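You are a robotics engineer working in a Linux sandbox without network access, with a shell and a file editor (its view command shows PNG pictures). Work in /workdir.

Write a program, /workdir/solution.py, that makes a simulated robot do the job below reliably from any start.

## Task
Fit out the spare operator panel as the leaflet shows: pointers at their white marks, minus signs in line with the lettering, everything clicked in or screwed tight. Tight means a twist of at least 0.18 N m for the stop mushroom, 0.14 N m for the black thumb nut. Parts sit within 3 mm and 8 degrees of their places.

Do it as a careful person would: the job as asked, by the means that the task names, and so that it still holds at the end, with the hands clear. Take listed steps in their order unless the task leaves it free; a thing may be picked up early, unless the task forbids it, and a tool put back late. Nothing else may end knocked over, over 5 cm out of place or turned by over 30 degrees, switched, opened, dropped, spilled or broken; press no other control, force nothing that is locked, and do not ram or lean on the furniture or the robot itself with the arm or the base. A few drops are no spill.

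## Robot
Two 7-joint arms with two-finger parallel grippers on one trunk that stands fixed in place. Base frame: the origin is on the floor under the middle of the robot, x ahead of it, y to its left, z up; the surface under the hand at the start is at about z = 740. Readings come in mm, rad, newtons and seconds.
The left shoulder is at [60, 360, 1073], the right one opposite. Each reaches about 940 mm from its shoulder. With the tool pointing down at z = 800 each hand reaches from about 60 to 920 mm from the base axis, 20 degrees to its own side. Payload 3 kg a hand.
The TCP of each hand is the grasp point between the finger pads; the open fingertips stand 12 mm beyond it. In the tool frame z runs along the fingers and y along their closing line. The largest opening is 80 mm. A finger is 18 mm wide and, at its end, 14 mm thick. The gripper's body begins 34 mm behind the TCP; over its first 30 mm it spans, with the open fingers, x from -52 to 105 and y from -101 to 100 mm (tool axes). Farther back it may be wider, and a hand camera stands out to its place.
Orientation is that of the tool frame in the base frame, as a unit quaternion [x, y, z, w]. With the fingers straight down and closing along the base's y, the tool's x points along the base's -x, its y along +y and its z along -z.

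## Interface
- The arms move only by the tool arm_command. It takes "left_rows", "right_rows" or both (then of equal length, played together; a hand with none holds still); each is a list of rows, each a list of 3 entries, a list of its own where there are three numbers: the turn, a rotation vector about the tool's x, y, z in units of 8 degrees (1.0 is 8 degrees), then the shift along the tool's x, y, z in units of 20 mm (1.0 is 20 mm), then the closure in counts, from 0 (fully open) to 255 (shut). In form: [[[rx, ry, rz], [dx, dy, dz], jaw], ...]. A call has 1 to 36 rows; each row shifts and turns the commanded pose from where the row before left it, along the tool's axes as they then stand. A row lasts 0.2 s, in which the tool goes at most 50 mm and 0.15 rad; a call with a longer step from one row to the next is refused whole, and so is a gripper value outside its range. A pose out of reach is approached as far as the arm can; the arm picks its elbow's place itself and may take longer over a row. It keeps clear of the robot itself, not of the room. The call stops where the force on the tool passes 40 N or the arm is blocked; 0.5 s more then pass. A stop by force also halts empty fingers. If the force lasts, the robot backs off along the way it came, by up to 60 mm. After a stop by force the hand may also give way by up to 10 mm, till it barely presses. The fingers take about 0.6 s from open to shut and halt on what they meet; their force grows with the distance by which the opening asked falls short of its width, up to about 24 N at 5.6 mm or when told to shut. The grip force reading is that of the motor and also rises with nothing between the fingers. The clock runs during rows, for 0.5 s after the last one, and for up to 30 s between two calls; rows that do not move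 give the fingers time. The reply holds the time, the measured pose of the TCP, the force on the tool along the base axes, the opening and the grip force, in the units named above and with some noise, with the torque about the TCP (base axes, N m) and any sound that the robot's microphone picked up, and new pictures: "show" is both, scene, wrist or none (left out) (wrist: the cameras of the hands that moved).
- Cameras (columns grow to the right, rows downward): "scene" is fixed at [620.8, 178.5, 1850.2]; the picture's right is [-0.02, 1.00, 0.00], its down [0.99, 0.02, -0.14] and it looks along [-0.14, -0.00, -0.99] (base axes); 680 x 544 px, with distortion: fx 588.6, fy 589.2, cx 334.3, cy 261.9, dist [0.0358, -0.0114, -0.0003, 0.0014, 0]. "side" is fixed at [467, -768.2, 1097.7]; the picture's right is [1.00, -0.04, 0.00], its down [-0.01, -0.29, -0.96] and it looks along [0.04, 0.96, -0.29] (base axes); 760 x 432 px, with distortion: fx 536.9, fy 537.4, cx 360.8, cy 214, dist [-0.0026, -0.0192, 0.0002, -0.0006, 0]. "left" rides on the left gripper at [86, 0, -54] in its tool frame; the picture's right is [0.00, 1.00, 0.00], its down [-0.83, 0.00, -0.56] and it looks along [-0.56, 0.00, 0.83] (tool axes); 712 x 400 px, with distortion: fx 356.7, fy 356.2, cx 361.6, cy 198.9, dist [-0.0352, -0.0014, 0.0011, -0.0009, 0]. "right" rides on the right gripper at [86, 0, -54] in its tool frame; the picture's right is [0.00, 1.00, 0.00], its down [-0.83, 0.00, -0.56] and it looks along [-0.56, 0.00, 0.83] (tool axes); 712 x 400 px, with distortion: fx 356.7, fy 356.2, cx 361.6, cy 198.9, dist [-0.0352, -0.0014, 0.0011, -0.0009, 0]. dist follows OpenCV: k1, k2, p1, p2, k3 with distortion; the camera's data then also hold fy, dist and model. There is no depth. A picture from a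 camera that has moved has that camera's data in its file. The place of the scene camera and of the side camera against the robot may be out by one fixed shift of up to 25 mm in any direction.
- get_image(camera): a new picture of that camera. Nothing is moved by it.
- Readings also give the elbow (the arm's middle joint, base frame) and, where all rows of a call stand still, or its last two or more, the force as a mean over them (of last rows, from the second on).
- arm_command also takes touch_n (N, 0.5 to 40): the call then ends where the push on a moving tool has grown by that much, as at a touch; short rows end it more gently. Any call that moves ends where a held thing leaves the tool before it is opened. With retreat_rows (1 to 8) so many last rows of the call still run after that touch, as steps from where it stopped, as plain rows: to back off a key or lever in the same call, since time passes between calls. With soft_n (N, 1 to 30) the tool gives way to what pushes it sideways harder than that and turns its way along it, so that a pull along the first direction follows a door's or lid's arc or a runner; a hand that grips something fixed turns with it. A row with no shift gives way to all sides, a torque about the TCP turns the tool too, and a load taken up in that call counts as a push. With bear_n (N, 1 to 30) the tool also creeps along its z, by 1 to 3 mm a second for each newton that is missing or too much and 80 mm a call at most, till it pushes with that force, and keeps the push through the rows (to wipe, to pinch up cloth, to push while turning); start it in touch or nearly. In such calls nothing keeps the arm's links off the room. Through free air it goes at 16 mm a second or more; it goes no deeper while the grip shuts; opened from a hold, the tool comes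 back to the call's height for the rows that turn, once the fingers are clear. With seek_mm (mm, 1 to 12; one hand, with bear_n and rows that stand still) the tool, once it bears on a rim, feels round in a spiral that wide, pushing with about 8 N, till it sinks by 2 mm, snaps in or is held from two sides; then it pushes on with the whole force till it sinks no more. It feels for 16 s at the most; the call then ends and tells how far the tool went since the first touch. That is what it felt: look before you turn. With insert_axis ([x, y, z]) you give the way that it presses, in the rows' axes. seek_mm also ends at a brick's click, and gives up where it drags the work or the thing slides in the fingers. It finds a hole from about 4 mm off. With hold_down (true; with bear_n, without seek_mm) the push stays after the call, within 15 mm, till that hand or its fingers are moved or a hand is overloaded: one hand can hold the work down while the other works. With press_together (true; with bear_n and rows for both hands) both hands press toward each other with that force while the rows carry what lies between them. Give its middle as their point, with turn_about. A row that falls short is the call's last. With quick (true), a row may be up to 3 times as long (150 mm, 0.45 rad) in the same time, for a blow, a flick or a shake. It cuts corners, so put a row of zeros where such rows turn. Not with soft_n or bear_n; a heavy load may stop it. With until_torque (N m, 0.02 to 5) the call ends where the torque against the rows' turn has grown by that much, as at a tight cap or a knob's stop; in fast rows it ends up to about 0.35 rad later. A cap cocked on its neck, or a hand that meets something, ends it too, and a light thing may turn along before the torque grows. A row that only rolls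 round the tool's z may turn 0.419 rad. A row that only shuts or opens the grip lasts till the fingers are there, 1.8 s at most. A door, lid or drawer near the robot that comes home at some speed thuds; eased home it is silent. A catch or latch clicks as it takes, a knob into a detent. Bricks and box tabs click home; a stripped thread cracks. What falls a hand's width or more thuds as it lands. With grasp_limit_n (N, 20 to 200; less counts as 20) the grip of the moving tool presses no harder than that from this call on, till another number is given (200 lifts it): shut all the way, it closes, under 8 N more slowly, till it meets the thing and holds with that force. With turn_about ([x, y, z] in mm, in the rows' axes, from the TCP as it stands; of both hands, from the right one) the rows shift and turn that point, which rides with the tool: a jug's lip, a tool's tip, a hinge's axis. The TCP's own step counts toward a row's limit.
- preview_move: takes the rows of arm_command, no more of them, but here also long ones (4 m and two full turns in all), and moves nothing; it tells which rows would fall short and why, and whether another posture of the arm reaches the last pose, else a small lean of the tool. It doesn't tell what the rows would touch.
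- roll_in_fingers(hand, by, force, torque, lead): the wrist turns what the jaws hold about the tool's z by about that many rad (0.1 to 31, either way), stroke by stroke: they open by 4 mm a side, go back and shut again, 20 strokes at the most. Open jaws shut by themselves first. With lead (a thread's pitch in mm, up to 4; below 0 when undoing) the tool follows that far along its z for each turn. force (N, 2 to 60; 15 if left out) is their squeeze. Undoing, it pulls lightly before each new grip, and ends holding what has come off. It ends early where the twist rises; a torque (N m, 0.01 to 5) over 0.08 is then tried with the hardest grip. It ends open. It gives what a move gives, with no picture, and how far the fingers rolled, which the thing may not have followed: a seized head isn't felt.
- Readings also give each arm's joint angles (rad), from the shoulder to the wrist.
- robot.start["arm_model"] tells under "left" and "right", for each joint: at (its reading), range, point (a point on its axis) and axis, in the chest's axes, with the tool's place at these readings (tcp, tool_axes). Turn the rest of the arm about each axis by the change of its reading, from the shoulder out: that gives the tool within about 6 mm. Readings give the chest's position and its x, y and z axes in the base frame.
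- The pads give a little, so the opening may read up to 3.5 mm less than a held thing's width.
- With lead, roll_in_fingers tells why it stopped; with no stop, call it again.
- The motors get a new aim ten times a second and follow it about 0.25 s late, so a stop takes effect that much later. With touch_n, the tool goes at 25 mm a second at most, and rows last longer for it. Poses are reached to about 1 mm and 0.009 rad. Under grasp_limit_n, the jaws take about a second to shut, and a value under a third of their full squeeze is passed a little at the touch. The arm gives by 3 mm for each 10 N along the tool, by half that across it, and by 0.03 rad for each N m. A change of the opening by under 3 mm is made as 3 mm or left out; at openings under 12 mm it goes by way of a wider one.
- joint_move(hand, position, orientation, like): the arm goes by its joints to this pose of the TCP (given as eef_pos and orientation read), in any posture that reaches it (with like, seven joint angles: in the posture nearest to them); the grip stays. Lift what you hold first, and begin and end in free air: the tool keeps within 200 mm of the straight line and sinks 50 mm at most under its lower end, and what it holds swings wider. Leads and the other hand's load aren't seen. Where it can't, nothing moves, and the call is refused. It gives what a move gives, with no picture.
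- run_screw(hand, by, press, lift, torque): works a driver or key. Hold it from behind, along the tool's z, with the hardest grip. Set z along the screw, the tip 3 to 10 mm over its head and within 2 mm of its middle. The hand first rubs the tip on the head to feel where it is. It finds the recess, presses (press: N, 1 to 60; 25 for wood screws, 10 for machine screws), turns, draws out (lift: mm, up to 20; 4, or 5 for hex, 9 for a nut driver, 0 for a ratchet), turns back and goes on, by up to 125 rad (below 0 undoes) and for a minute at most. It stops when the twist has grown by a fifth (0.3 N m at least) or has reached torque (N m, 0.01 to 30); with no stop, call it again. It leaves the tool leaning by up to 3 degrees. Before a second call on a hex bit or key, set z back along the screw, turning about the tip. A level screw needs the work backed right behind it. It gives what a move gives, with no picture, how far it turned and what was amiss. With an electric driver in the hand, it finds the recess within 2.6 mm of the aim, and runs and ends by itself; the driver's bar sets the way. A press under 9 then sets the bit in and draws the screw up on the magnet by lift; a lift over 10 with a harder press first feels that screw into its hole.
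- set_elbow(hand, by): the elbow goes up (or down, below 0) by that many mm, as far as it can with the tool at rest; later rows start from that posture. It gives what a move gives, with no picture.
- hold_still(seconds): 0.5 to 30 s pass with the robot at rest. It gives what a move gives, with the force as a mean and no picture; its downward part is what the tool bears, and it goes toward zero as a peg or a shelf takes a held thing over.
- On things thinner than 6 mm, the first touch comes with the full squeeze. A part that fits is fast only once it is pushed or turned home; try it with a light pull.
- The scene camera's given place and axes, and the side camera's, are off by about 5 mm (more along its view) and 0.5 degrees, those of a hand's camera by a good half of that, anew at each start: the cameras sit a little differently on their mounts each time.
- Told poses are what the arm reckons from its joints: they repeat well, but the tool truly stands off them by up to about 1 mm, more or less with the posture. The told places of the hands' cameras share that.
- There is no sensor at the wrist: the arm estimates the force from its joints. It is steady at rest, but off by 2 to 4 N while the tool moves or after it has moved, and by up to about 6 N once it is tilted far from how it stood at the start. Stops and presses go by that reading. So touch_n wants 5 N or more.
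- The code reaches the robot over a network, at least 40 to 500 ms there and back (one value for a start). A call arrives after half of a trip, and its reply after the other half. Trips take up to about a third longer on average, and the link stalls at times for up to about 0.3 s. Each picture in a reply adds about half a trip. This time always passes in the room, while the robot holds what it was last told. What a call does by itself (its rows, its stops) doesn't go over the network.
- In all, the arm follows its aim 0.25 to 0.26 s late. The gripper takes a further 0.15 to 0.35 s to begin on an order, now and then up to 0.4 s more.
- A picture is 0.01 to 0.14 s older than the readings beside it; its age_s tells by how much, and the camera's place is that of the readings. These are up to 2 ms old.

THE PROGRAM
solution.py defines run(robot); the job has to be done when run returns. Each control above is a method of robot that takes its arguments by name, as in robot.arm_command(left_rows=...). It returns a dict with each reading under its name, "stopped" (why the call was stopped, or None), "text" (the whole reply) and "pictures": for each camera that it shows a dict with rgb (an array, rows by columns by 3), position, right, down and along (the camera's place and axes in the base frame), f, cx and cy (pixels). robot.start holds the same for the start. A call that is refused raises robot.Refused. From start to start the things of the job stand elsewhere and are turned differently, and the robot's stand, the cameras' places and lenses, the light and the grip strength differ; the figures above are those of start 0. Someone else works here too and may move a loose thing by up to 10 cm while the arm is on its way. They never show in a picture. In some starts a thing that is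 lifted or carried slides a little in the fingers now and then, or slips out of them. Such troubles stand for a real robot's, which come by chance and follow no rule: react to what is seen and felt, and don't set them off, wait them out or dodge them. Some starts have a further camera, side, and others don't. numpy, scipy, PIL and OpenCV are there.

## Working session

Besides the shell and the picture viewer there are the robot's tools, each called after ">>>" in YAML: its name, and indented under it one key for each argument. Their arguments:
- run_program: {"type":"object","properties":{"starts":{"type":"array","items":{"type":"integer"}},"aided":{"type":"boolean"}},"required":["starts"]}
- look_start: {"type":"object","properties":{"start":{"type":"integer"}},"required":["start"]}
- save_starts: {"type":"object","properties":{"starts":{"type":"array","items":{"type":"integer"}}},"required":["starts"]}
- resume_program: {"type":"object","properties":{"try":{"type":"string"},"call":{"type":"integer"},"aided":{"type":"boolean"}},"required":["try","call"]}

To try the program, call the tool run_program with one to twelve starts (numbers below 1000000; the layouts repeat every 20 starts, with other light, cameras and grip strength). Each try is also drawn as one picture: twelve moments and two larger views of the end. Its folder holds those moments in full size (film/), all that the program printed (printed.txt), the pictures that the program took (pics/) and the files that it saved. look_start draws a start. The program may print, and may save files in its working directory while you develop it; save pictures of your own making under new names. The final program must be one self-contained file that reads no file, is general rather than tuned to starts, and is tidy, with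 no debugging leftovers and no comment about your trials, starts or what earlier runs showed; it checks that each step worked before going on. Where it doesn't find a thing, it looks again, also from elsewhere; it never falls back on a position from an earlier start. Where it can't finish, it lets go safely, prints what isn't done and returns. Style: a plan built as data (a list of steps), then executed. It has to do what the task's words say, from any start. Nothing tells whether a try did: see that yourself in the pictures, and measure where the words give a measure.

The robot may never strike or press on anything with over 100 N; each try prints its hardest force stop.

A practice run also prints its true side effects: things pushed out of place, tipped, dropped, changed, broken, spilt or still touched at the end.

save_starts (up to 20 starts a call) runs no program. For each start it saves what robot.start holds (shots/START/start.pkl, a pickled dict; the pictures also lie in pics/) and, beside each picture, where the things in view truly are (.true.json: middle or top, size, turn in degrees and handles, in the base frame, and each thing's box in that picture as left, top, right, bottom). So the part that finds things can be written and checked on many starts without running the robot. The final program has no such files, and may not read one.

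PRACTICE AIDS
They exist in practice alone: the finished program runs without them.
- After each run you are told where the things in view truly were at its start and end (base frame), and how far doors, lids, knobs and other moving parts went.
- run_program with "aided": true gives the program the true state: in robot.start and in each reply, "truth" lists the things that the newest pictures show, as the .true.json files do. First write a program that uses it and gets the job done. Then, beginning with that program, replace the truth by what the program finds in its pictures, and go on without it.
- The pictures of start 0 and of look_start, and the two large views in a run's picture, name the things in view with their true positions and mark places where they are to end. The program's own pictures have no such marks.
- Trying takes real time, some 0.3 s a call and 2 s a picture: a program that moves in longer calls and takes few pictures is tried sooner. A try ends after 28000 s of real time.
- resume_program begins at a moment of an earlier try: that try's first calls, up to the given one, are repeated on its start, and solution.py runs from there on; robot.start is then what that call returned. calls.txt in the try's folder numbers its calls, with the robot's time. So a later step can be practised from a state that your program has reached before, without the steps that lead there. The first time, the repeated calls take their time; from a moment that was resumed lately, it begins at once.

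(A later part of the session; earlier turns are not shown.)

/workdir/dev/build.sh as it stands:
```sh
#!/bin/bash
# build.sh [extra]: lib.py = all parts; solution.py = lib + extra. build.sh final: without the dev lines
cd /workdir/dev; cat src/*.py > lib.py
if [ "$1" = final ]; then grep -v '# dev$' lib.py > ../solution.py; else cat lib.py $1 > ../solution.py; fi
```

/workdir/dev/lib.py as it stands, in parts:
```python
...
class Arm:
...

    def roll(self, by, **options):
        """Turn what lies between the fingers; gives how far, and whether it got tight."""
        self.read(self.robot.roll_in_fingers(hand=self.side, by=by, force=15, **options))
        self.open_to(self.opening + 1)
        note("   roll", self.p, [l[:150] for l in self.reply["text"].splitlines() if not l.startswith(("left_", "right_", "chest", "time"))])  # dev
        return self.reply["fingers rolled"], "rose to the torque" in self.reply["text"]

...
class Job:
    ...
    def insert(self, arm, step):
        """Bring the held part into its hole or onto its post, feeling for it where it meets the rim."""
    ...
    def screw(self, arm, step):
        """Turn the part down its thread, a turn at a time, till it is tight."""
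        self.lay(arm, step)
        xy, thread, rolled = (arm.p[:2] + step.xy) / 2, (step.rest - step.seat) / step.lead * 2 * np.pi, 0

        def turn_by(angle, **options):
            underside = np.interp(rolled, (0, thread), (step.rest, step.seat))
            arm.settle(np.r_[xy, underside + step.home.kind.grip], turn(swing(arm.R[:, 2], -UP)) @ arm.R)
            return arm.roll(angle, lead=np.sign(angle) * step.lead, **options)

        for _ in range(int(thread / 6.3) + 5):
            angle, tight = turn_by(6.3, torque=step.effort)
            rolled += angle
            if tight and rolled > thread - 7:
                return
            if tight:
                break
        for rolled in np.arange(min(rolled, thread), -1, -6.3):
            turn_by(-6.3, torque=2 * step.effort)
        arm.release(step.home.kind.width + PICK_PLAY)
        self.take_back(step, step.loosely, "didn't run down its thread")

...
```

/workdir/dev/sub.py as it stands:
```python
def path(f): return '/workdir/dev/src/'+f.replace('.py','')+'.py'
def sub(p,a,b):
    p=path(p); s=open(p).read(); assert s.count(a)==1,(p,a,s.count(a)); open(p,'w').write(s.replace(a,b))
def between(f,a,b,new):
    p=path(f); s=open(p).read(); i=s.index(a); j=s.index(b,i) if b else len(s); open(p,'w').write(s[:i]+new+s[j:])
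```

>>> resume_program:
  try: "029_start200"
  call: 783

```text
start 200: the program ran to its end; ended at 1665 s after 18 calls; force stops 0; side effects: none; picture: runs/030_start200/film.png
truly, at the start (base frame, mm): stop collar middle [593.0, 541.0, 745.0], turned 73.0 degrees; scale ring middle [664.0, -142.0, 744.0], turned 110.0 degrees; hand feed wheel middle [689.0, -234.0, 748.0], turned -121.0 degrees; green lamp lens middle [783.0, 421.0, 751.0], turned 11.0 degrees; orange lamp lens middle [399.0, 171.0, 751.0], turned -114.0 degrees; red lamp lens middle [698.0, 217.0, 751.0], turned -86.0 degrees; green push button middle [622.0, 435.0, 753.0], turned -144.0 degrees; red push button middle [426.0, 296.0, 753.0], turned -118.0 degrees; white push button middle [737.0, 350.0, 753.0], turned 147.0 degrees; blue push button middle [427.0, 96.0, 753.0], turned 86.0 degrees; pointer knob middle [313.0, 411.0, 749.0], turned 0.0 degrees; pointer knob middle [532.0, 393.0, 749.0], turned -77.0 degrees; pointer knob middle [486.0, -191.0, 749.0], turned 162.0 degrees; white plus keycap middle [797.0, -164.0, 750.0], turned -85.0 degrees; yellow minus keycap middle [420.0, -51.0, 750.0], turned -161.0 degrees; yellow minus keycap middle [712.0, -2.0, 750.0], turned 47.0 degrees
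truly, at the end (base frame, mm): stop collar middle [623.0, 226.0, 791.0], turned 88.0 degrees; scale ring middle [525.0, -12.0, 790.0], turned 66.0 degrees; hand feed wheel middle [525.0, -12.0, 804.0], turned -121.0 degrees; green lamp lens middle [633.0, 162.0, 790.0], turned 107.0 degrees; orange lamp lens middle [633.0, 122.0, 790.0], turned 94.0 degrees; red lamp lens middle [633.0, 82.0, 790.0], turned 163.0 degrees; green push button middle [520.0, 235.0, 788.0], turned -144.0 degrees; red push button middle [520.0, 187.0, 788.0], turned -179.0 degrees; white push button middle [520.0, 139.0, 788.0], turned 131.0 degrees; blue push button middle [520.0, 91.0, 788.0], turned 41.0 degrees; pointer knob middle [579.0, 62.0, 798.0], turned -90.0 degrees; pointer knob middle [579.0, 166.0, 798.0], turned -89.0 degrees; pointer knob middle [579.0, 114.0, 798.0], turned -91.0 degrees; white plus keycap middle [617.0, -42.0, 788.0], turned -90.0 degrees; yellow minus keycap middle [587.0, -12.0, 788.0], turned -90.0 degrees; yellow minus keycap middle [617.0, 18.0, 788.0], turned 89.0 degrees
right [525.1, -11.9, 828.3] 25.0 [-0.01, 0.01, 0.03] -1.248
undo torque 0.030 -0.150 -0.140 -0.170 -0.170 -0.140 -0.180 -0.150 -0.150 -0.130 -0.130 -0.140 -0.130 -0.110 0.020 -0.160 -1.44
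```

>>> resume_program:
  try: "029_start200"
  call: 732

```text
start 200: the program ran to its end; ended at 1398 s after 18 calls; force stops 0; side effects: none; picture: runs/031_start200/film.png
truly, at the start (base frame, mm): stop collar middle [593.0, 541.0, 745.0], turned 73.0 degrees; scale ring middle [664.0, -142.0, 744.0], turned 110.0 degrees; hand feed wheel middle [689.0, -234.0, 748.0], turned -121.0 degrees; green lamp lens middle [783.0, 421.0, 751.0], turned 11.0 degrees; orange lamp lens middle [399.0, 171.0, 751.0], turned -114.0 degrees; red lamp lens middle [698.0, 217.0, 751.0], turned -86.0 degrees; green push button middle [622.0, 435.0, 753.0], turned -144.0 degrees; red push button middle [426.0, 296.0, 753.0], turned -118.0 degrees; white push button middle [737.0, 350.0, 753.0], turned 147.0 degrees; blue push button middle [427.0, 96.0, 753.0], turned 86.0 degrees; pointer knob middle [313.0, 411.0, 749.0], turned 0.0 degrees; pointer knob middle [532.0, 393.0, 749.0], turned -77.0 degrees; pointer knob middle [486.0, -191.0, 749.0], turned 162.0 degrees; white plus keycap middle [797.0, -164.0, 750.0], turned -85.0 degrees; yellow minus keycap middle [420.0, -51.0, 750.0], turned -161.0 degrees; yellow minus keycap middle [712.0, -2.0, 750.0], turned 47.0 degrees
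truly, at the end (base frame, mm): stop collar middle [623.0, 226.0, 791.0], turned 88.0 degrees; scale ring middle [525.0, -12.0, 790.0], turned 66.0 degrees; hand feed wheel middle [525.0, -12.0, 804.0], turned -121.0 degrees; green lamp lens middle [633.0, 162.0, 790.0], turned 107.0 degrees; orange lamp lens middle [633.0, 122.0, 790.0], turned 94.0 degrees; red lamp lens middle [633.0, 82.0, 790.0], turned 163.0 degrees; green push button middle [520.0, 235.0, 788.0], turned -144.0 degrees; red push button middle [520.0, 187.0, 788.0], turned -179.0 degrees; white push button middle [520.0, 139.0, 788.0], turned 131.0 degrees; blue push button middle [520.0, 91.0, 788.0], turned 41.0 degrees; pointer knob middle [579.0, 62.0, 798.0], turned -90.0 degrees; pointer knob middle [579.0, 166.0, 798.0], turned -89.0 degrees; pointer knob middle [579.0, 114.0, 798.0], turned -91.0 degrees; white plus keycap middle [617.0, -42.0, 788.0], turned -90.0 degrees; yellow minus keycap middle [587.0, -12.0, 788.0], turned -90.0 degrees; yellow minus keycap middle [617.0, 18.0, 788.0], turned 89.0 degrees
left [622.6, 225.7, 823.5] 38.6 [0.05, 0.07, -0.24] -2.976
undo torque -0.120 -0.280 -0.280 -0.300 -0.280 -0.250 -0.310 -0.200 -0.290 -0.190 -0.250 -0.310 -0.340 -0.250 -0.240 -0.070 -2.779
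```

```bash
cd /workdir; cat > dev/x_tight.py <<'EOF'
import numpy as np
def run(robot):
    s = robot.start
    side = min(("left", "right"), key=lambda k: s[k + "_eef_pos"][2])
    def go(rows, **o):
        return robot.arm_command(**{side + "_rows": rows}, **o)
    def series(tag, jaw, steps):
        r = go([[[0,0,0],[0,0,0],jaw]] * 12)
        out = ["%.2f" % r[side + "_torque"][2]]
        for k in steps:
            r = go([[[0,0,k],[0,0,0],jaw]] + [[[0,0,0],[0,0,0],jaw]] * 12)
            out.append("%.2f" % r[side + "_torque"][2])
        print(tag, r[side + "_width"], r[side + "_finger_force"], " ".join(out), r[side + "_joint angles"][6])
    print(s["text"][-600:])
    series("open back", 60, [-0.05] * 5 + [-0.3] * 3)
    series("open fwd ", 60, [0.05] * 5 + [0.3] * 3)
    series("shut fwd ", 255, [0.05] * 5 + [0.3] * 3)
    series("open fwd ", 60, [0.05] * 3)
    series("shut back", 255, [-0.05] * 8 + [-0.3] * 6 + [-1] * 8)
    series("open back", 60, [-0.05] * 3)
EOF
cp dev/x_tight.py solution.py
```

```text
(no output)
```

>>> resume_program:
  try: "029_start200"
  call: 732

```text
start 200: the program ran to its end; ended at 1561 s after 58 calls; force stops 0; side effects: none; picture: runs/032_start200/film.png
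truly, at the start (base frame, mm): stop collar middle [593.0, 541.0, 745.0], turned 73.0 degrees; scale ring middle [664.0, -142.0, 744.0], turned 110.0 degrees; hand feed wheel middle [689.0, -234.0, 748.0], turned -121.0 degrees; green lamp lens middle [783.0, 421.0, 751.0], turned 11.0 degrees; orange lamp lens middle [399.0, 171.0, 751.0], turned -114.0 degrees; red lamp lens middle [698.0, 217.0, 751.0], turned -86.0 degrees; green push button middle [622.0, 435.0, 753.0], turned -144.0 degrees; red push button middle [426.0, 296.0, 753.0], turned -118.0 degrees; white push button middle [737.0, 350.0, 753.0], turned 147.0 degrees; blue push button middle [427.0, 96.0, 753.0], turned 86.0 degrees; pointer knob middle [313.0, 411.0, 749.0], turned 0.0 degrees; pointer knob middle [532.0, 393.0, 749.0], turned -77.0 degrees; pointer knob middle [486.0, -191.0, 749.0], turned 162.0 degrees; white plus keycap middle [797.0, -164.0, 750.0], turned -85.0 degrees; yellow minus keycap middle [420.0, -51.0, 750.0], turned -161.0 degrees; yellow minus keycap middle [712.0, -2.0, 750.0], turned 47.0 degrees
truly, at the end (base frame, mm): stop collar middle [623.0, 226.0, 791.0], turned 88.0 degrees; scale ring middle [525.0, -12.0, 790.0], turned 66.0 degrees; hand feed wheel middle [525.0, -12.0, 804.0], turned -121.0 degrees; green lamp lens middle [633.0, 162.0, 790.0], turned 107.0 degrees; orange lamp lens middle [633.0, 122.0, 790.0], turned 94.0 degrees; red lamp lens middle [633.0, 82.0, 790.0], turned 163.0 degrees; green push button middle [520.0, 235.0, 788.0], turned -144.0 degrees; red push button middle [520.0, 187.0, 788.0], turned -179.0 degrees; white push button middle [520.0, 139.0, 788.0], turned 131.0 degrees; blue push button middle [520.0, 91.0,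 788.0], turned 41.0 degrees; pointer knob middle [579.0, 62.0, 798.0], turned -90.0 degrees; pointer knob middle [579.0, 166.0, 798.0], turned -89.0 degrees; pointer knob middle [579.0, 114.0, 798.0], turned -91.0 degrees; white plus keycap middle [617.0, -42.0, 788.0], turned -90.0 degrees; yellow minus keycap middle [587.0, -12.0, 788.0], turned -90.0 degrees; yellow minus keycap middle [617.0, 18.0, 788.0], turned 89.0 degrees
609, 0.653, -2.976]
left_elbow: [294.0, 412.1, 1294.8]
right_eef_pos: [350.5, -539.0, 1070.4]
right_orientation: [0.258, 0.966, -0.002, 0.001]
right_contact_force: [-3.0, -2.0, 2.3]
right_mean force: [-3.06, -2.03, 2.26]
right_torque: [0.19, -0.23, -0.05]
right_width: 52.6
right_finger_force: 0.0
right_joint angles: [0.07, -0.775, -0.559, 2.67, -0.415, 1.194, 0.33]
right_elbow: [-107.9, -415.1, 1348.0]
chest position: [-0.1, -0.1, 1073.0]
chest axes: [[1.0, 0.0, 0.0], [0.0, 1.0, 0.0], [0.0, 0.0, 1.0]]
fingers rolled: 0.035
strokes: 2
stopped: the twist at the wrist rose to the torque asked for
open back 59.7 0.0 -0.14 -0.29 -0.26 -0.25 -0.38 -0.29 -0.18 -0.34 -0.20 -2.833
open fwd  59.7 0.0 -0.19 -0.26 -0.19 -0.19 -0.17 -0.09 -0.26 -0.09 -0.23 -2.976
shut fwd  38.6 27.4 -0.21 -0.12 -0.16 -0.04 -0.09 -0.17 -0.10 -0.29 -0.15 -3.108
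open fwd  61.6 0.0 -0.19 -0.26 -0.25 -0.32 -3.131
shut back 38.2 27.8 -0.44 -0.44 -0.36 -0.47 -0.60 -0.48 -0.49 -0.30 -0.39 -0.11 -0.22 -0.40 -0.35 -0.34 -0.17 -0.11 -0.16 -0.09 -0.10 -0.17 -0.33 -0.33 -0.06 -1.871
open back 61.2 0.1 -0.07 -0.19 -0.08 -0.23 -1.848
```

```bash
cd /workdir; cat > dev/x_tight.py <<'EOF'
import numpy as np
def run(robot):
    s = robot.start
    side = min(("left", "right"), key=lambda k: s[k + "_eef_pos"][2])
    def go(rows, **o):
        r = robot.arm_command(**{side + "_rows": rows}, **o)
        for l in r["text"].splitlines():
            if l.startswith("heard"): print(l)
        return r
    def mean(jaw):
        rs = [go([[[0,0,0],[0,0,0],jaw]]) for _ in range(10)]
        return "%.3f:%.2f" % (rs[-1][side + "_joint angles"][6], np.mean([r[side + "_torque"][2] for r in rs]))
    def series(tag, jaw, steps):
        r = go([[[0,0,0],[0,0,0],jaw]] * 12)
        out = [mean(jaw)]
        for k in steps:
            r = go([[[0,0,k],[0,0,0],jaw]] + [[[0,0,0],[0,0,0],jaw]] * 2)
            out.append(mean(jaw))
        print(tag, r[side + "_width"], r[side + "_finger_force"], r[side + "_contact_force"], " ".join(out))
    go([[[0,0,0],[0,0,0],60]] * 5 + [[[0,0,-1],[0,0,0],60]] * 8)
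    series("open back", 60, [-0.2] * 2)
    series("open fwd ", 60, [0.2] * 2)
    series("shut fwd ", 255, [0.2] * 6 + [0.5] * 6)
    series("open fwd ", 60, [0.2] * 2)
    series("shut back", 255, [-0.2] * 6 + [-0.5] * 6 + [-1] * 4)
    series("open back", 60, [-0.2] * 2)
EOF
cp dev/x_tight.py solution.py; grep -h "rose to the torque" runs/02[4-9]*/log.txt | sed 's/.*\[ *\(-*[0-9]*\)\..*fingers rolled: \([0-9.]*\).*strokes: \([0-9]*\).*/\1 \2 \3/' | sort -n | tr '\n' ';'
```

```text
-51 5.48 4;-51 5.568 6;-51 5.585 5;-51 5.603 4;-51 5.655 4;-50 0.017 2;-50 0.035 2;-50 0.035 2;-50 0.035 2;-50 5.48 4;-50 5.672 5;-50 5.69 5;-50 5.725 4;-50 5.794 4;-50 5.794 5;-50 5.864 5;-49 0.035 2;-49 5.48 4;-49 5.655 4;-49 5.864 5;-48 5.742 4;-48 5.864 5;-48 5.952 5;-47 1.134 3;47 0.017 2;47 0.017 2;47 0.017 2;47 0.017 2;47 0.035 2;47 0.035 2;47 0.035 2;47 0.035 2;47 0.035 2;47 0.035 2;48 0.017 2;48 0.017 2;48 0.017 2;48 0.017 2;48 0.017 2;48 0.035 2;48 0.035 2;48 0.035 2;48 0.035 2;48 0.035 2;48 0.035 2;49 0.035 2;49 5.55 5;
```

>>> resume_program:
  try: "029_start200"
  call: 732

```text
start 200: the program ran to its end; ended at 1844 s after 463 calls; force stops 0; side effects: none; picture: runs/033_start200/film.png
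truly, at the start (base frame, mm): stop collar middle [593.0, 541.0, 745.0], turned 73.0 degrees; scale ring middle [664.0, -142.0, 744.0], turned 110.0 degrees; hand feed wheel middle [689.0, -234.0, 748.0], turned -121.0 degrees; green lamp lens middle [783.0, 421.0, 751.0], turned 11.0 degrees; orange lamp lens middle [399.0, 171.0, 751.0], turned -114.0 degrees; red lamp lens middle [698.0, 217.0, 751.0], turned -86.0 degrees; green push button middle [622.0, 435.0, 753.0], turned -144.0 degrees; red push button middle [426.0, 296.0, 753.0], turned -118.0 degrees; white push button middle [737.0, 350.0, 753.0], turned 147.0 degrees; blue push button middle [427.0, 96.0, 753.0], turned 86.0 degrees; pointer knob middle [313.0, 411.0, 749.0], turned 0.0 degrees; pointer knob middle [532.0, 393.0, 749.0], turned -77.0 degrees; pointer knob middle [486.0, -191.0, 749.0], turned 162.0 degrees; white plus keycap middle [797.0, -164.0, 750.0], turned -85.0 degrees; yellow minus keycap middle [420.0, -51.0, 750.0], turned -161.0 degrees; yellow minus keycap middle [712.0, -2.0, 750.0], turned 47.0 degrees
truly, at the end (base frame, mm): stop collar middle [623.0, 226.0, 791.0], turned 88.0 degrees; scale ring middle [525.0, -12.0, 790.0], turned 66.0 degrees; hand feed wheel middle [525.0, -12.0, 804.0], turned -121.0 degrees; green lamp lens middle [633.0, 162.0, 790.0], turned 107.0 degrees; orange lamp lens middle [633.0, 122.0, 790.0], turned 94.0 degrees; red lamp lens middle [633.0, 82.0, 790.0], turned 163.0 degrees; green push button middle [520.0, 235.0, 788.0], turned -144.0 degrees; red push button middle [520.0, 187.0, 788.0], turned -179.0 degrees; white push button middle [520.0, 139.0, 788.0], turned 131.0 degrees; blue push button middle [520.0, 91.0,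 788.0], turned 41.0 degrees; pointer knob middle [579.0, 62.0, 798.0], turned -90.0 degrees; pointer knob middle [579.0, 166.0, 798.0], turned -89.0 degrees; pointer knob middle [579.0, 114.0, 798.0], turned -91.0 degrees; white plus keycap middle [617.0, -42.0, 788.0], turned -90.0 degrees; yellow minus keycap middle [587.0, -12.0, 788.0], turned -90.0 degrees; yellow minus keycap middle [617.0, 18.0, 788.0], turned 89.0 degrees
open back 59.7 0.1 [-1.5, -0.2, 1.8] -1.988:-0.17 -1.958:-0.15 -1.936:-0.13
open fwd  59.7 0.1 [-2.2, -0.3, 1.6] -1.936:-0.13 -1.958:-0.26 -1.981:-0.27
shut fwd  38.6 28.4 [-0.8, -0.9, 3.2] -1.979:-0.17 -2.007:-0.07 -2.035:-0.21 -2.059:-0.10 -2.084:-0.22 -2.107:-0.11 -2.129:0.03 -2.190:-0.11 -2.248:0.02 -2.311:0.10 -2.379:-0.02 -2.442:-0.10 -2.505:-0.33
open fwd  61.6 0.0 [-1.0, -0.4, 2.5] -2.505:-0.31 -2.525:-0.39 -2.550:-0.16
shut back 38.6 27.9 [-0.5, -1.1, 4.5] -2.553:-0.30 -2.531:-0.34 -2.508:-0.42 -2.478:-0.33 -2.456:-0.39 -2.429:-0.19 -2.403:-0.40 -2.340:-0.26 -2.274:-0.32 -2.213:-0.39 -2.150:-0.24 -2.087:-0.16 -2.025:-0.38 -1.908:-0.06 -1.780:-0.37 -1.662:-0.14 -1.539:-0.27
open back 61.6 0.1 [-0.7, 2.0, 3.4] -1.539:-0.29 -1.511:-0.23 -1.489:-0.31
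```

```bash
cd /workdir; cat > dev/x_tight.py <<'EOF'
import numpy as np
def run(robot):
    s = robot.start
    side = min(("left", "right"), key=lambda k: s[k + "_eef_pos"][2])
    lead = 1.5 if s[side + "_eef_pos"][0] > 580 else 1.25
    def roll(by, T):
        r = robot.roll_in_fingers(hand=side, by=by, torque=T, lead=np.sign(by) * lead, force=15)
        print(by, T, r[side + "_eef_pos"], r[side + "_joint angles"][6], r[side + "_width"], r[side + "_torque"][2], [l[:150] for l in r["text"].splitlines() if not l.startswith(("left_", "right_", "chest"))])
    for T in (0.1, 0.15, 0.2):
        roll(-0.5, T)
    for T in (0.3, 0.3, 0.3, 0.4, 0.5, 0.6, 0.8, 1.0, 1.5):
        roll(2, T)
EOF
cp dev/x_tight.py solution.py
```

```text
(no output)
```

>>> resume_program:
  try: "029_start200"
  call: 732

```text
start 200: the program ran to its end; ended at 1582 s after 12 calls; force stops 0; side effects: none; picture: runs/034_start200/film.png
truly, at the start (base frame, mm): stop collar middle [593.0, 541.0, 745.0], turned 73.0 degrees; scale ring middle [664.0, -142.0, 744.0], turned 110.0 degrees; hand feed wheel middle [689.0, -234.0, 748.0], turned -121.0 degrees; green lamp lens middle [783.0, 421.0, 751.0], turned 11.0 degrees; orange lamp lens middle [399.0, 171.0, 751.0], turned -114.0 degrees; red lamp lens middle [698.0, 217.0, 751.0], turned -86.0 degrees; green push button middle [622.0, 435.0, 753.0], turned -144.0 degrees; red push button middle [426.0, 296.0, 753.0], turned -118.0 degrees; white push button middle [737.0, 350.0, 753.0], turned 147.0 degrees; blue push button middle [427.0, 96.0, 753.0], turned 86.0 degrees; pointer knob middle [313.0, 411.0, 749.0], turned 0.0 degrees; pointer knob middle [532.0, 393.0, 749.0], turned -77.0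 degrees; pointer knob middle [486.0, -191.0, 749.0], turned 162.0 degrees; white plus keycap middle [797.0, -164.0, 750.0], turned -85.0 degrees; yellow minus keycap middle [420.0, -51.0, 750.0], turned -161.0 degrees; yellow minus keycap middle [712.0, -2.0, 750.0], turned 47.0 degrees
truly, at the end (base frame, mm): stop collar middle [623.0, 226.0, 791.0], turned 88.0 degrees; scale ring middle [525.0, -12.0, 790.0], turned 66.0 degrees; hand feed wheel middle [525.0, -12.0, 804.0], turned -121.0 degrees; green lamp lens middle [633.0, 162.0, 790.0], turned 107.0 degrees; orange lamp lens middle [633.0, 122.0, 790.0], turned 94.0 degrees; red lamp lens middle [633.0, 82.0, 790.0], turned 163.0 degrees; green push button middle [520.0, 235.0, 788.0], turned -144.0 degrees; red push button middle [520.0, 187.0, 788.0], turned -179.0 degrees; white push button middle [520.0, 139.0, 788.0], turned 131.0 degrees; blue push button middle [520.0, 91.0, 788.0], turned 41.0 degrees; pointer knob middle [579.0, 62.0, 798.0], turned -90.0 degrees; pointer knob middle [579.0, 166.0, 798.0], turned -89.0 degrees; pointer knob middle [579.0, 114.0, 798.0], turned -91.0 degrees; white plus keycap middle [617.0, -42.0, 788.0], turned -90.0 degrees; yellow minus keycap middle [587.0, -12.0, 788.0], turned -90.0 degrees; yellow minus keycap middle [617.0, 18.0, 788.0], turned 89.0 degrees
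-0.5 0.1 [622.5, 225.7, 823.5] -2.969 59.7 -0.22 ['time: 1378.0', 'fingers rolled: 0.0', 'strokes: 2', 'stopped: the twist at the wrist rose to the torque asked for']
-0.5 0.15 [622.6, 225.6, 823.6] -2.934 59.7 -0.15 ['time: 1390.8', 'fingers rolled: -0.017', 'strokes: 2', 'stopped: the twist at the wrist rose to the torque asked for']
-0.5 0.2 [622.6, 225.5, 823.8] -2.491 58.9 -0.14 ['time: 1397.7', 'fingers rolled: -0.506', 'strokes: 1']
2 0.3 [622.4, 225.3, 823.9] -2.096 58.9 -0.24 ['time: 1412.3', 'fingers rolled: 0.541', 'strokes: 2', 'stopped: the twist at the wrist rose to the torque asked for']
2 0.3 [622.4, 225.4, 823.8] -2.128 59.7 -0.2 ['time: 1424.8', 'fingers rolled: 0.017', 'strokes: 2', 'stopped: the twist at the wrist rose to the torque asked for']
2 0.3 [622.1, 225.3, 824.0] -2.147 58.9 -0.22 ['time: 1437.4', 'fingers rolled: 0.017', 'strokes: 2', 'stopped: the twist at the wrist rose to the torque asked for']
2 0.4 [622.5, 225.6, 823.9] -2.176 58.9 -0.1 ['time: 1449.9', 'fingers rolled: 0.017', 'strokes: 2', 'stopped: the twist at the wrist rose to the torque asked for']
2 0.5 [622.6, 225.5, 824.3] -2.264 58.9 -0.02 ['time: 1482.0', 'fingers rolled: 1.03', 'strokes: 4', 'stopped: the twist at the wrist rose to the torque asked for']
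2 0.6 [622.5, 224.4, 824.7] -3.091 59.3 -0.1 ['time: 1499.8', 'fingers rolled: 2.007', 'strokes: 2']
2 0.8 [621.8, 226.6, 825.1] -3.009 59.7 -0.3 ['time: 1533.1', 'fingers rolled: 2.007', 'strokes: 3']
2 1.0 [622.5, 225.8, 826.0] -2.84 59.7 -0.33 ['time: 1556.9', 'fingers rolled: 0.873', 'strokes: 3', 'stopped: it turns too hard, or the strokes slip, at about 0.76 N m']
2 1.5 [623.1, 225.7, 826.7] -2.721 58.5 -0.16 ['time: 1582.2', 'fingers rolled: 2.007', 'strokes: 3']
```

```bash
cd /workdir; cat > dev/x_tight.py <<'EOF'
import numpy as np
def run(robot):
    s = robot.start
    side = min(("left", "right"), key=lambda k: s[k + "_eef_pos"][2])
    mushroom = s[side + "_eef_pos"][0] > 580
    lead = 1.5 if mushroom else 1.25
    def roll(by, T, force=15):
        r = robot.roll_in_fingers(hand=side, by=by, torque=T, lead=np.sign(by) * lead, force=force)
        print(by, T, force, r[side + "_eef_pos"], r["fingers rolled"], [l[:100] for l in r["text"].splitlines() if l.startswith(("heard", "stopped", "strokes"))])
        return r["stopped"]
    def undo():
        for T in (0.12, 0.15, 0.18, 0.22, 0.26, 0.3, 0.35, 0.4):
            if not roll(-0.4, T, 22): break
    undo()
    for T in ((0.3, 0.4, 0.45) if mushroom else (0.24, 0.3, 0.35)):
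        roll(3, T, 22)
        undo()
    if not mushroom:
        for T in (0.3, 0.4, 0.5, 0.7): roll(2, T, 25)
EOF
cp dev/x_tight.py solution.py
```

```text
(no output)
```

>>> resume_program:
  try: "029_start200"
  call: 732

```text
start 200: the program ran to its end; ended at 1555 s after 15 calls; force stops 0; side effects: none; picture: runs/035_start200/film.png
truly, at the start (base frame, mm): stop collar middle [593.0, 541.0, 745.0], turned 73.0 degrees; scale ring middle [664.0, -142.0, 744.0], turned 110.0 degrees; hand feed wheel middle [689.0, -234.0, 748.0], turned -121.0 degrees; green lamp lens middle [783.0, 421.0, 751.0], turned 11.0 degrees; orange lamp lens middle [399.0, 171.0, 751.0], turned -114.0 degrees; red lamp lens middle [698.0, 217.0, 751.0], turned -86.0 degrees; green push button middle [622.0, 435.0, 753.0], turned -144.0 degrees; red push button middle [426.0, 296.0, 753.0], turned -118.0 degrees; white push button middle [737.0, 350.0, 753.0], turned 147.0 degrees; blue push button middle [427.0, 96.0, 753.0], turned 86.0 degrees; pointer knob middle [313.0, 411.0, 749.0], turned 0.0 degrees; pointer knob middle [532.0, 393.0, 749.0], turned -77.0 degrees; pointer knob middle [486.0, -191.0, 749.0], turned 162.0 degrees; white plus keycap middle [797.0, -164.0, 750.0], turned -85.0 degrees; yellow minus keycap middle [420.0, -51.0, 750.0], turned -161.0 degrees; yellow minus keycap middle [712.0, -2.0, 750.0], turned 47.0 degrees
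truly, at the end (base frame, mm): stop collar middle [623.0, 226.0, 791.0], turned 88.0 degrees; scale ring middle [525.0, -12.0, 790.0], turned 66.0 degrees; hand feed wheel middle [525.0, -12.0, 804.0], turned -121.0 degrees; green lamp lens middle [633.0, 162.0, 790.0], turned 107.0 degrees; orange lamp lens middle [633.0, 122.0, 790.0], turned 94.0 degrees; red lamp lens middle [633.0, 82.0, 790.0], turned 163.0 degrees; green push button middle [520.0, 235.0, 788.0], turned -144.0 degrees; red push button middle [520.0, 187.0, 788.0], turned -179.0 degrees; white push button middle [520.0, 139.0, 788.0], turned 131.0 degrees; blue push button middle [520.0, 91.0, 788.0], turned 41.0 degrees; pointer knob middle [579.0, 62.0, 798.0], turned -90.0 degrees; pointer knob middle [579.0, 166.0, 798.0], turned -89.0 degrees; pointer knob middle [579.0, 114.0, 798.0], turned -91.0 degrees; white plus keycap middle [617.0, -42.0, 788.0], turned -90.0 degrees; yellow minus keycap middle [587.0, -12.0, 788.0], turned -90.0 degrees; yellow minus keycap middle [617.0, 18.0, 788.0], turned 89.0 degrees
-0.4 0.12 22 [622.5, 225.7, 823.5] 0.0 ['strokes: 2', 'stopped: the twist at the wrist rose to the torque asked for']
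-0.4 0.15 22 [622.6, 225.6, 823.7] 0.0 ['strokes: 2', 'stopped: the twist at the wrist rose to the torque asked for']
-0.4 0.18 22 [622.7, 225.6, 823.7] -0.401 ['strokes: 1']
3 0.3 22 [622.6, 225.7, 823.8] 0.384 ['strokes: 2', 'stopped: the twist at the wrist rose to the torque asked for']
-0.4 0.12 22 [622.5, 225.7, 823.7] 0.0 ['strokes: 2', 'stopped: the twist at the wrist rose to the torque asked for']
-0.4 0.15 22 [622.5, 225.7, 823.7] 0.0 ['strokes: 2', 'stopped: the twist at the wrist rose to the torque asked for']
-0.4 0.18 22 [622.6, 225.7, 823.8] 0.0 ['strokes: 2', 'stopped: the twist at the wrist rose to the torque asked for']
-0.4 0.22 22 [622.6, 225.6, 824.0] -0.401 ['strokes: 2']
3 0.4 22 [622.7, 225.7, 823.8] 0.367 ['strokes: 2', 'stopped: the twist at the wrist rose to the torque asked for']
-0.4 0.12 22 [622.6, 225.7, 823.7] 0.0 ['strokes: 2', 'stopped: the twist at the wrist rose to the torque asked for']
-0.4 0.15 22 [622.5, 225.8, 823.5] 0.0 ['strokes: 2', 'stopped: the twist at the wrist rose to the torque asked for']
-0.4 0.18 22 [622.5, 225.8, 823.4] -0.017 ['strokes: 2', 'stopped: the twist at the wrist rose to the torque asked for']
-0.4 0.22 22 [622.5, 225.7, 823.5] -0.401 ['strokes: 1']
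3 0.45 22 [623.0, 225.6, 823.0] 0.367 ['strokes: 2', 'stopped: the twist at the wrist rose to the torque asked for']
-0.4 0.12 22 [622.9, 225.6, 823.0] -0.401 ['strokes: 2']
```

>>> resume_program:
  try: "029_start200"
  call: 783

```text
start 200: the program ran to its end; ended at 1970 s after 27 calls; force stops 0; side effects: none; picture: runs/036_start200/film.png
truly, at the start (base frame, mm): stop collar middle [593.0, 541.0, 745.0], turned 73.0 degrees; scale ring middle [664.0, -142.0, 744.0], turned 110.0 degrees; hand feed wheel middle [689.0, -234.0, 748.0], turned -121.0 degrees; green lamp lens middle [783.0, 421.0, 751.0], turned 11.0 degrees; orange lamp lens middle [399.0, 171.0, 751.0], turned -114.0 degrees; red lamp lens middle [698.0, 217.0, 751.0], turned -86.0 degrees; green push button middle [622.0, 435.0, 753.0], turned -144.0 degrees; red push button middle [426.0, 296.0, 753.0], turned -118.0 degrees; white push button middle [737.0, 350.0, 753.0], turned 147.0 degrees; blue push button middle [427.0, 96.0, 753.0], turned 86.0 degrees; pointer knob middle [313.0, 411.0, 749.0], turned 0.0 degrees; pointer knob middle [532.0, 393.0, 749.0], turned -77.0 degrees; pointer knob middle [486.0, -191.0, 749.0], turned 162.0 degrees; white plus keycap middle [797.0, -164.0, 750.0], turned -85.0 degrees; yellow minus keycap middle [420.0, -51.0, 750.0], turned -161.0 degrees; yellow minus keycap middle [712.0, -2.0, 750.0], turned 47.0 degrees
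truly, at the end (base frame, mm): stop collar middle [623.0, 226.0, 791.0], turned 88.0 degrees; scale ring middle [525.0, -12.0, 790.0], turned 66.0 degrees; hand feed wheel middle [525.0, -12.0, 804.0], turned -121.0 degrees; green lamp lens middle [633.0, 162.0, 790.0], turned 107.0 degrees; orange lamp lens middle [633.0, 122.0, 790.0], turned 94.0 degrees; red lamp lens middle [633.0, 82.0, 790.0], turned 163.0 degrees; green push button middle [520.0, 235.0, 788.0], turned -144.0 degrees; red push button middle [520.0, 187.0, 788.0], turned -179.0 degrees; white push button middle [520.0, 139.0, 788.0], turned 131.0 degrees; blue push button middle [520.0, 91.0, 788.0], turned 41.0 degrees; pointer knob middle [579.0, 62.0, 798.0], turned -90.0 degrees; pointer knob middle [579.0, 166.0, 798.0], turned -89.0 degrees; pointer knob middle [579.0, 114.0, 798.0], turned -91.0 degrees; white plus keycap middle [617.0, -42.0, 788.0], turned -90.0 degrees; yellow minus keycap middle [587.0, -12.0, 788.0], turned -90.0 degrees; yellow minus keycap middle [617.0, 18.0, 788.0], turned 89.0 degrees
se to the torque asked for']
-0.4 0.18 22 [525.0, -11.8, 828.3] 0.0 ['strokes: 2', 'stopped: the twist at the wrist rose to the torque asked for']
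-0.4 0.22 22 [525.0, -11.9, 828.4] -0.035 ['strokes: 2', 'stopped: the twist at the wrist rose to the torque asked for']
-0.4 0.26 22 [525.0, -12.0, 828.4] -0.401 ['strokes: 1']
3 0.24 22 [525.3, -12.4, 828.4] 0.384 ['strokes: 2', 'stopped: the twist at the wrist rose to the torque asked for']
-0.4 0.12 22 [525.2, -12.1, 828.5] -0.017 ['strokes: 2', 'stopped: the twist at the wrist rose to the torque asked for']
-0.4 0.15 22 [525.1, -11.9, 828.5] 0.0 ['strokes: 2', 'stopped: the twist at the wrist rose to the torque asked for']
-0.4 0.18 22 [525.2, -12.0, 828.5] -0.017 ['strokes: 2', 'stopped: the twist at the wrist rose to the torque asked for']
-0.4 0.22 22 [525.3, -12.2, 828.6] -0.017 ['strokes: 2', 'stopped: the twist at the wrist rose to the torque asked for']
-0.4 0.26 22 [525.3, -12.2, 828.7] -0.401 ['strokes: 1']
3 0.3 22 [525.5, -12.6, 828.6] 0.384 ['strokes: 2', 'stopped: the twist at the wrist rose to the torque asked for']
-0.4 0.12 22 [525.7, -12.8, 828.7] -0.017 ['strokes: 2', 'stopped: the twist at the wrist rose to the torque asked for']
-0.4 0.15 22 [525.9, -13.1, 828.6] -0.017 ['strokes: 2', 'stopped: the twist at the wrist rose to the torque asked for']
-0.4 0.18 22 [525.9, -13.1, 828.6] -0.017 ['strokes: 2', 'stopped: the twist at the wrist rose to the torque asked for']
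-0.4 0.22 22 [526.0, -13.0, 828.7] -0.017 ['strokes: 2', 'stopped: the twist at the wrist rose to the torque asked for']
-0.4 0.26 22 [525.5, -13.1, 828.9] -0.401 ['strokes: 1']
3 0.35 22 [523.5, -12.0, 828.8] 3.002 ['strokes: 2']
-0.4 0.12 22 [523.5, -11.4, 829.0] 0.0 ['strokes: 2', 'stopped: the twist at the wrist rose to the torque asked for']
-0.4 0.15 22 [523.3, -11.3, 829.0] -0.017 ['strokes: 2', 'stopped: the twist at the wrist rose to the torque asked for']
-0.4 0.18 22 [523.3, -11.5, 829.0] -0.017 ['strokes: 2', 'stopped: the twist at the wrist rose to the torque asked for']
-0.4 0.22 22 [523.2, -11.6, 829.0] -0.017 ['strokes: 2', 'stopped: the twist at the wrist rose to the torque asked for']
-0.4 0.26 22 [522.7, -11.8, 829.1] -0.401 ['strokes: 1']
2 0.3 25 [523.4, -11.2, 829.1] 0.384 ['strokes: 2', 'stopped: the twist at the wrist rose to the torque asked for']
2 0.4 25 [525.1, -12.2, 828.9] 2.007 ['strokes: 2']
2 0.5 25 [524.8, -11.7, 828.7] 2.007 ['strokes: 3']
2 0.7 25 [525.4, -12.1, 829.3] 2.007 ['strokes: 3']
```

```bash
cd /workdir/dev; cat > /tmp/e.py <<'EOF'
import sys; sys.path.insert(0,'/workdir/dev')
from sub import *
sub('70_job', '''            if tight and rolled > thread - 7:
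                return
''', '''            if tight and rolled > thread - 7:
                turn_by(0.3, torque=1.4 * step.effort, force=40)  # a last nip, since the twist is only reckoned
                return
''')
sub('60_arm', '''    def roll(self, by, **options):''', '''    def roll(self, by, force=20, **options):''')
sub('60_arm', '''by=by, force=15, **options''', '''by=by, force=force, **options''')
EOF
python3 /tmp/e.py; ./build.sh; python3 -m py_compile ../solution.py
```

```text
(no output)
```

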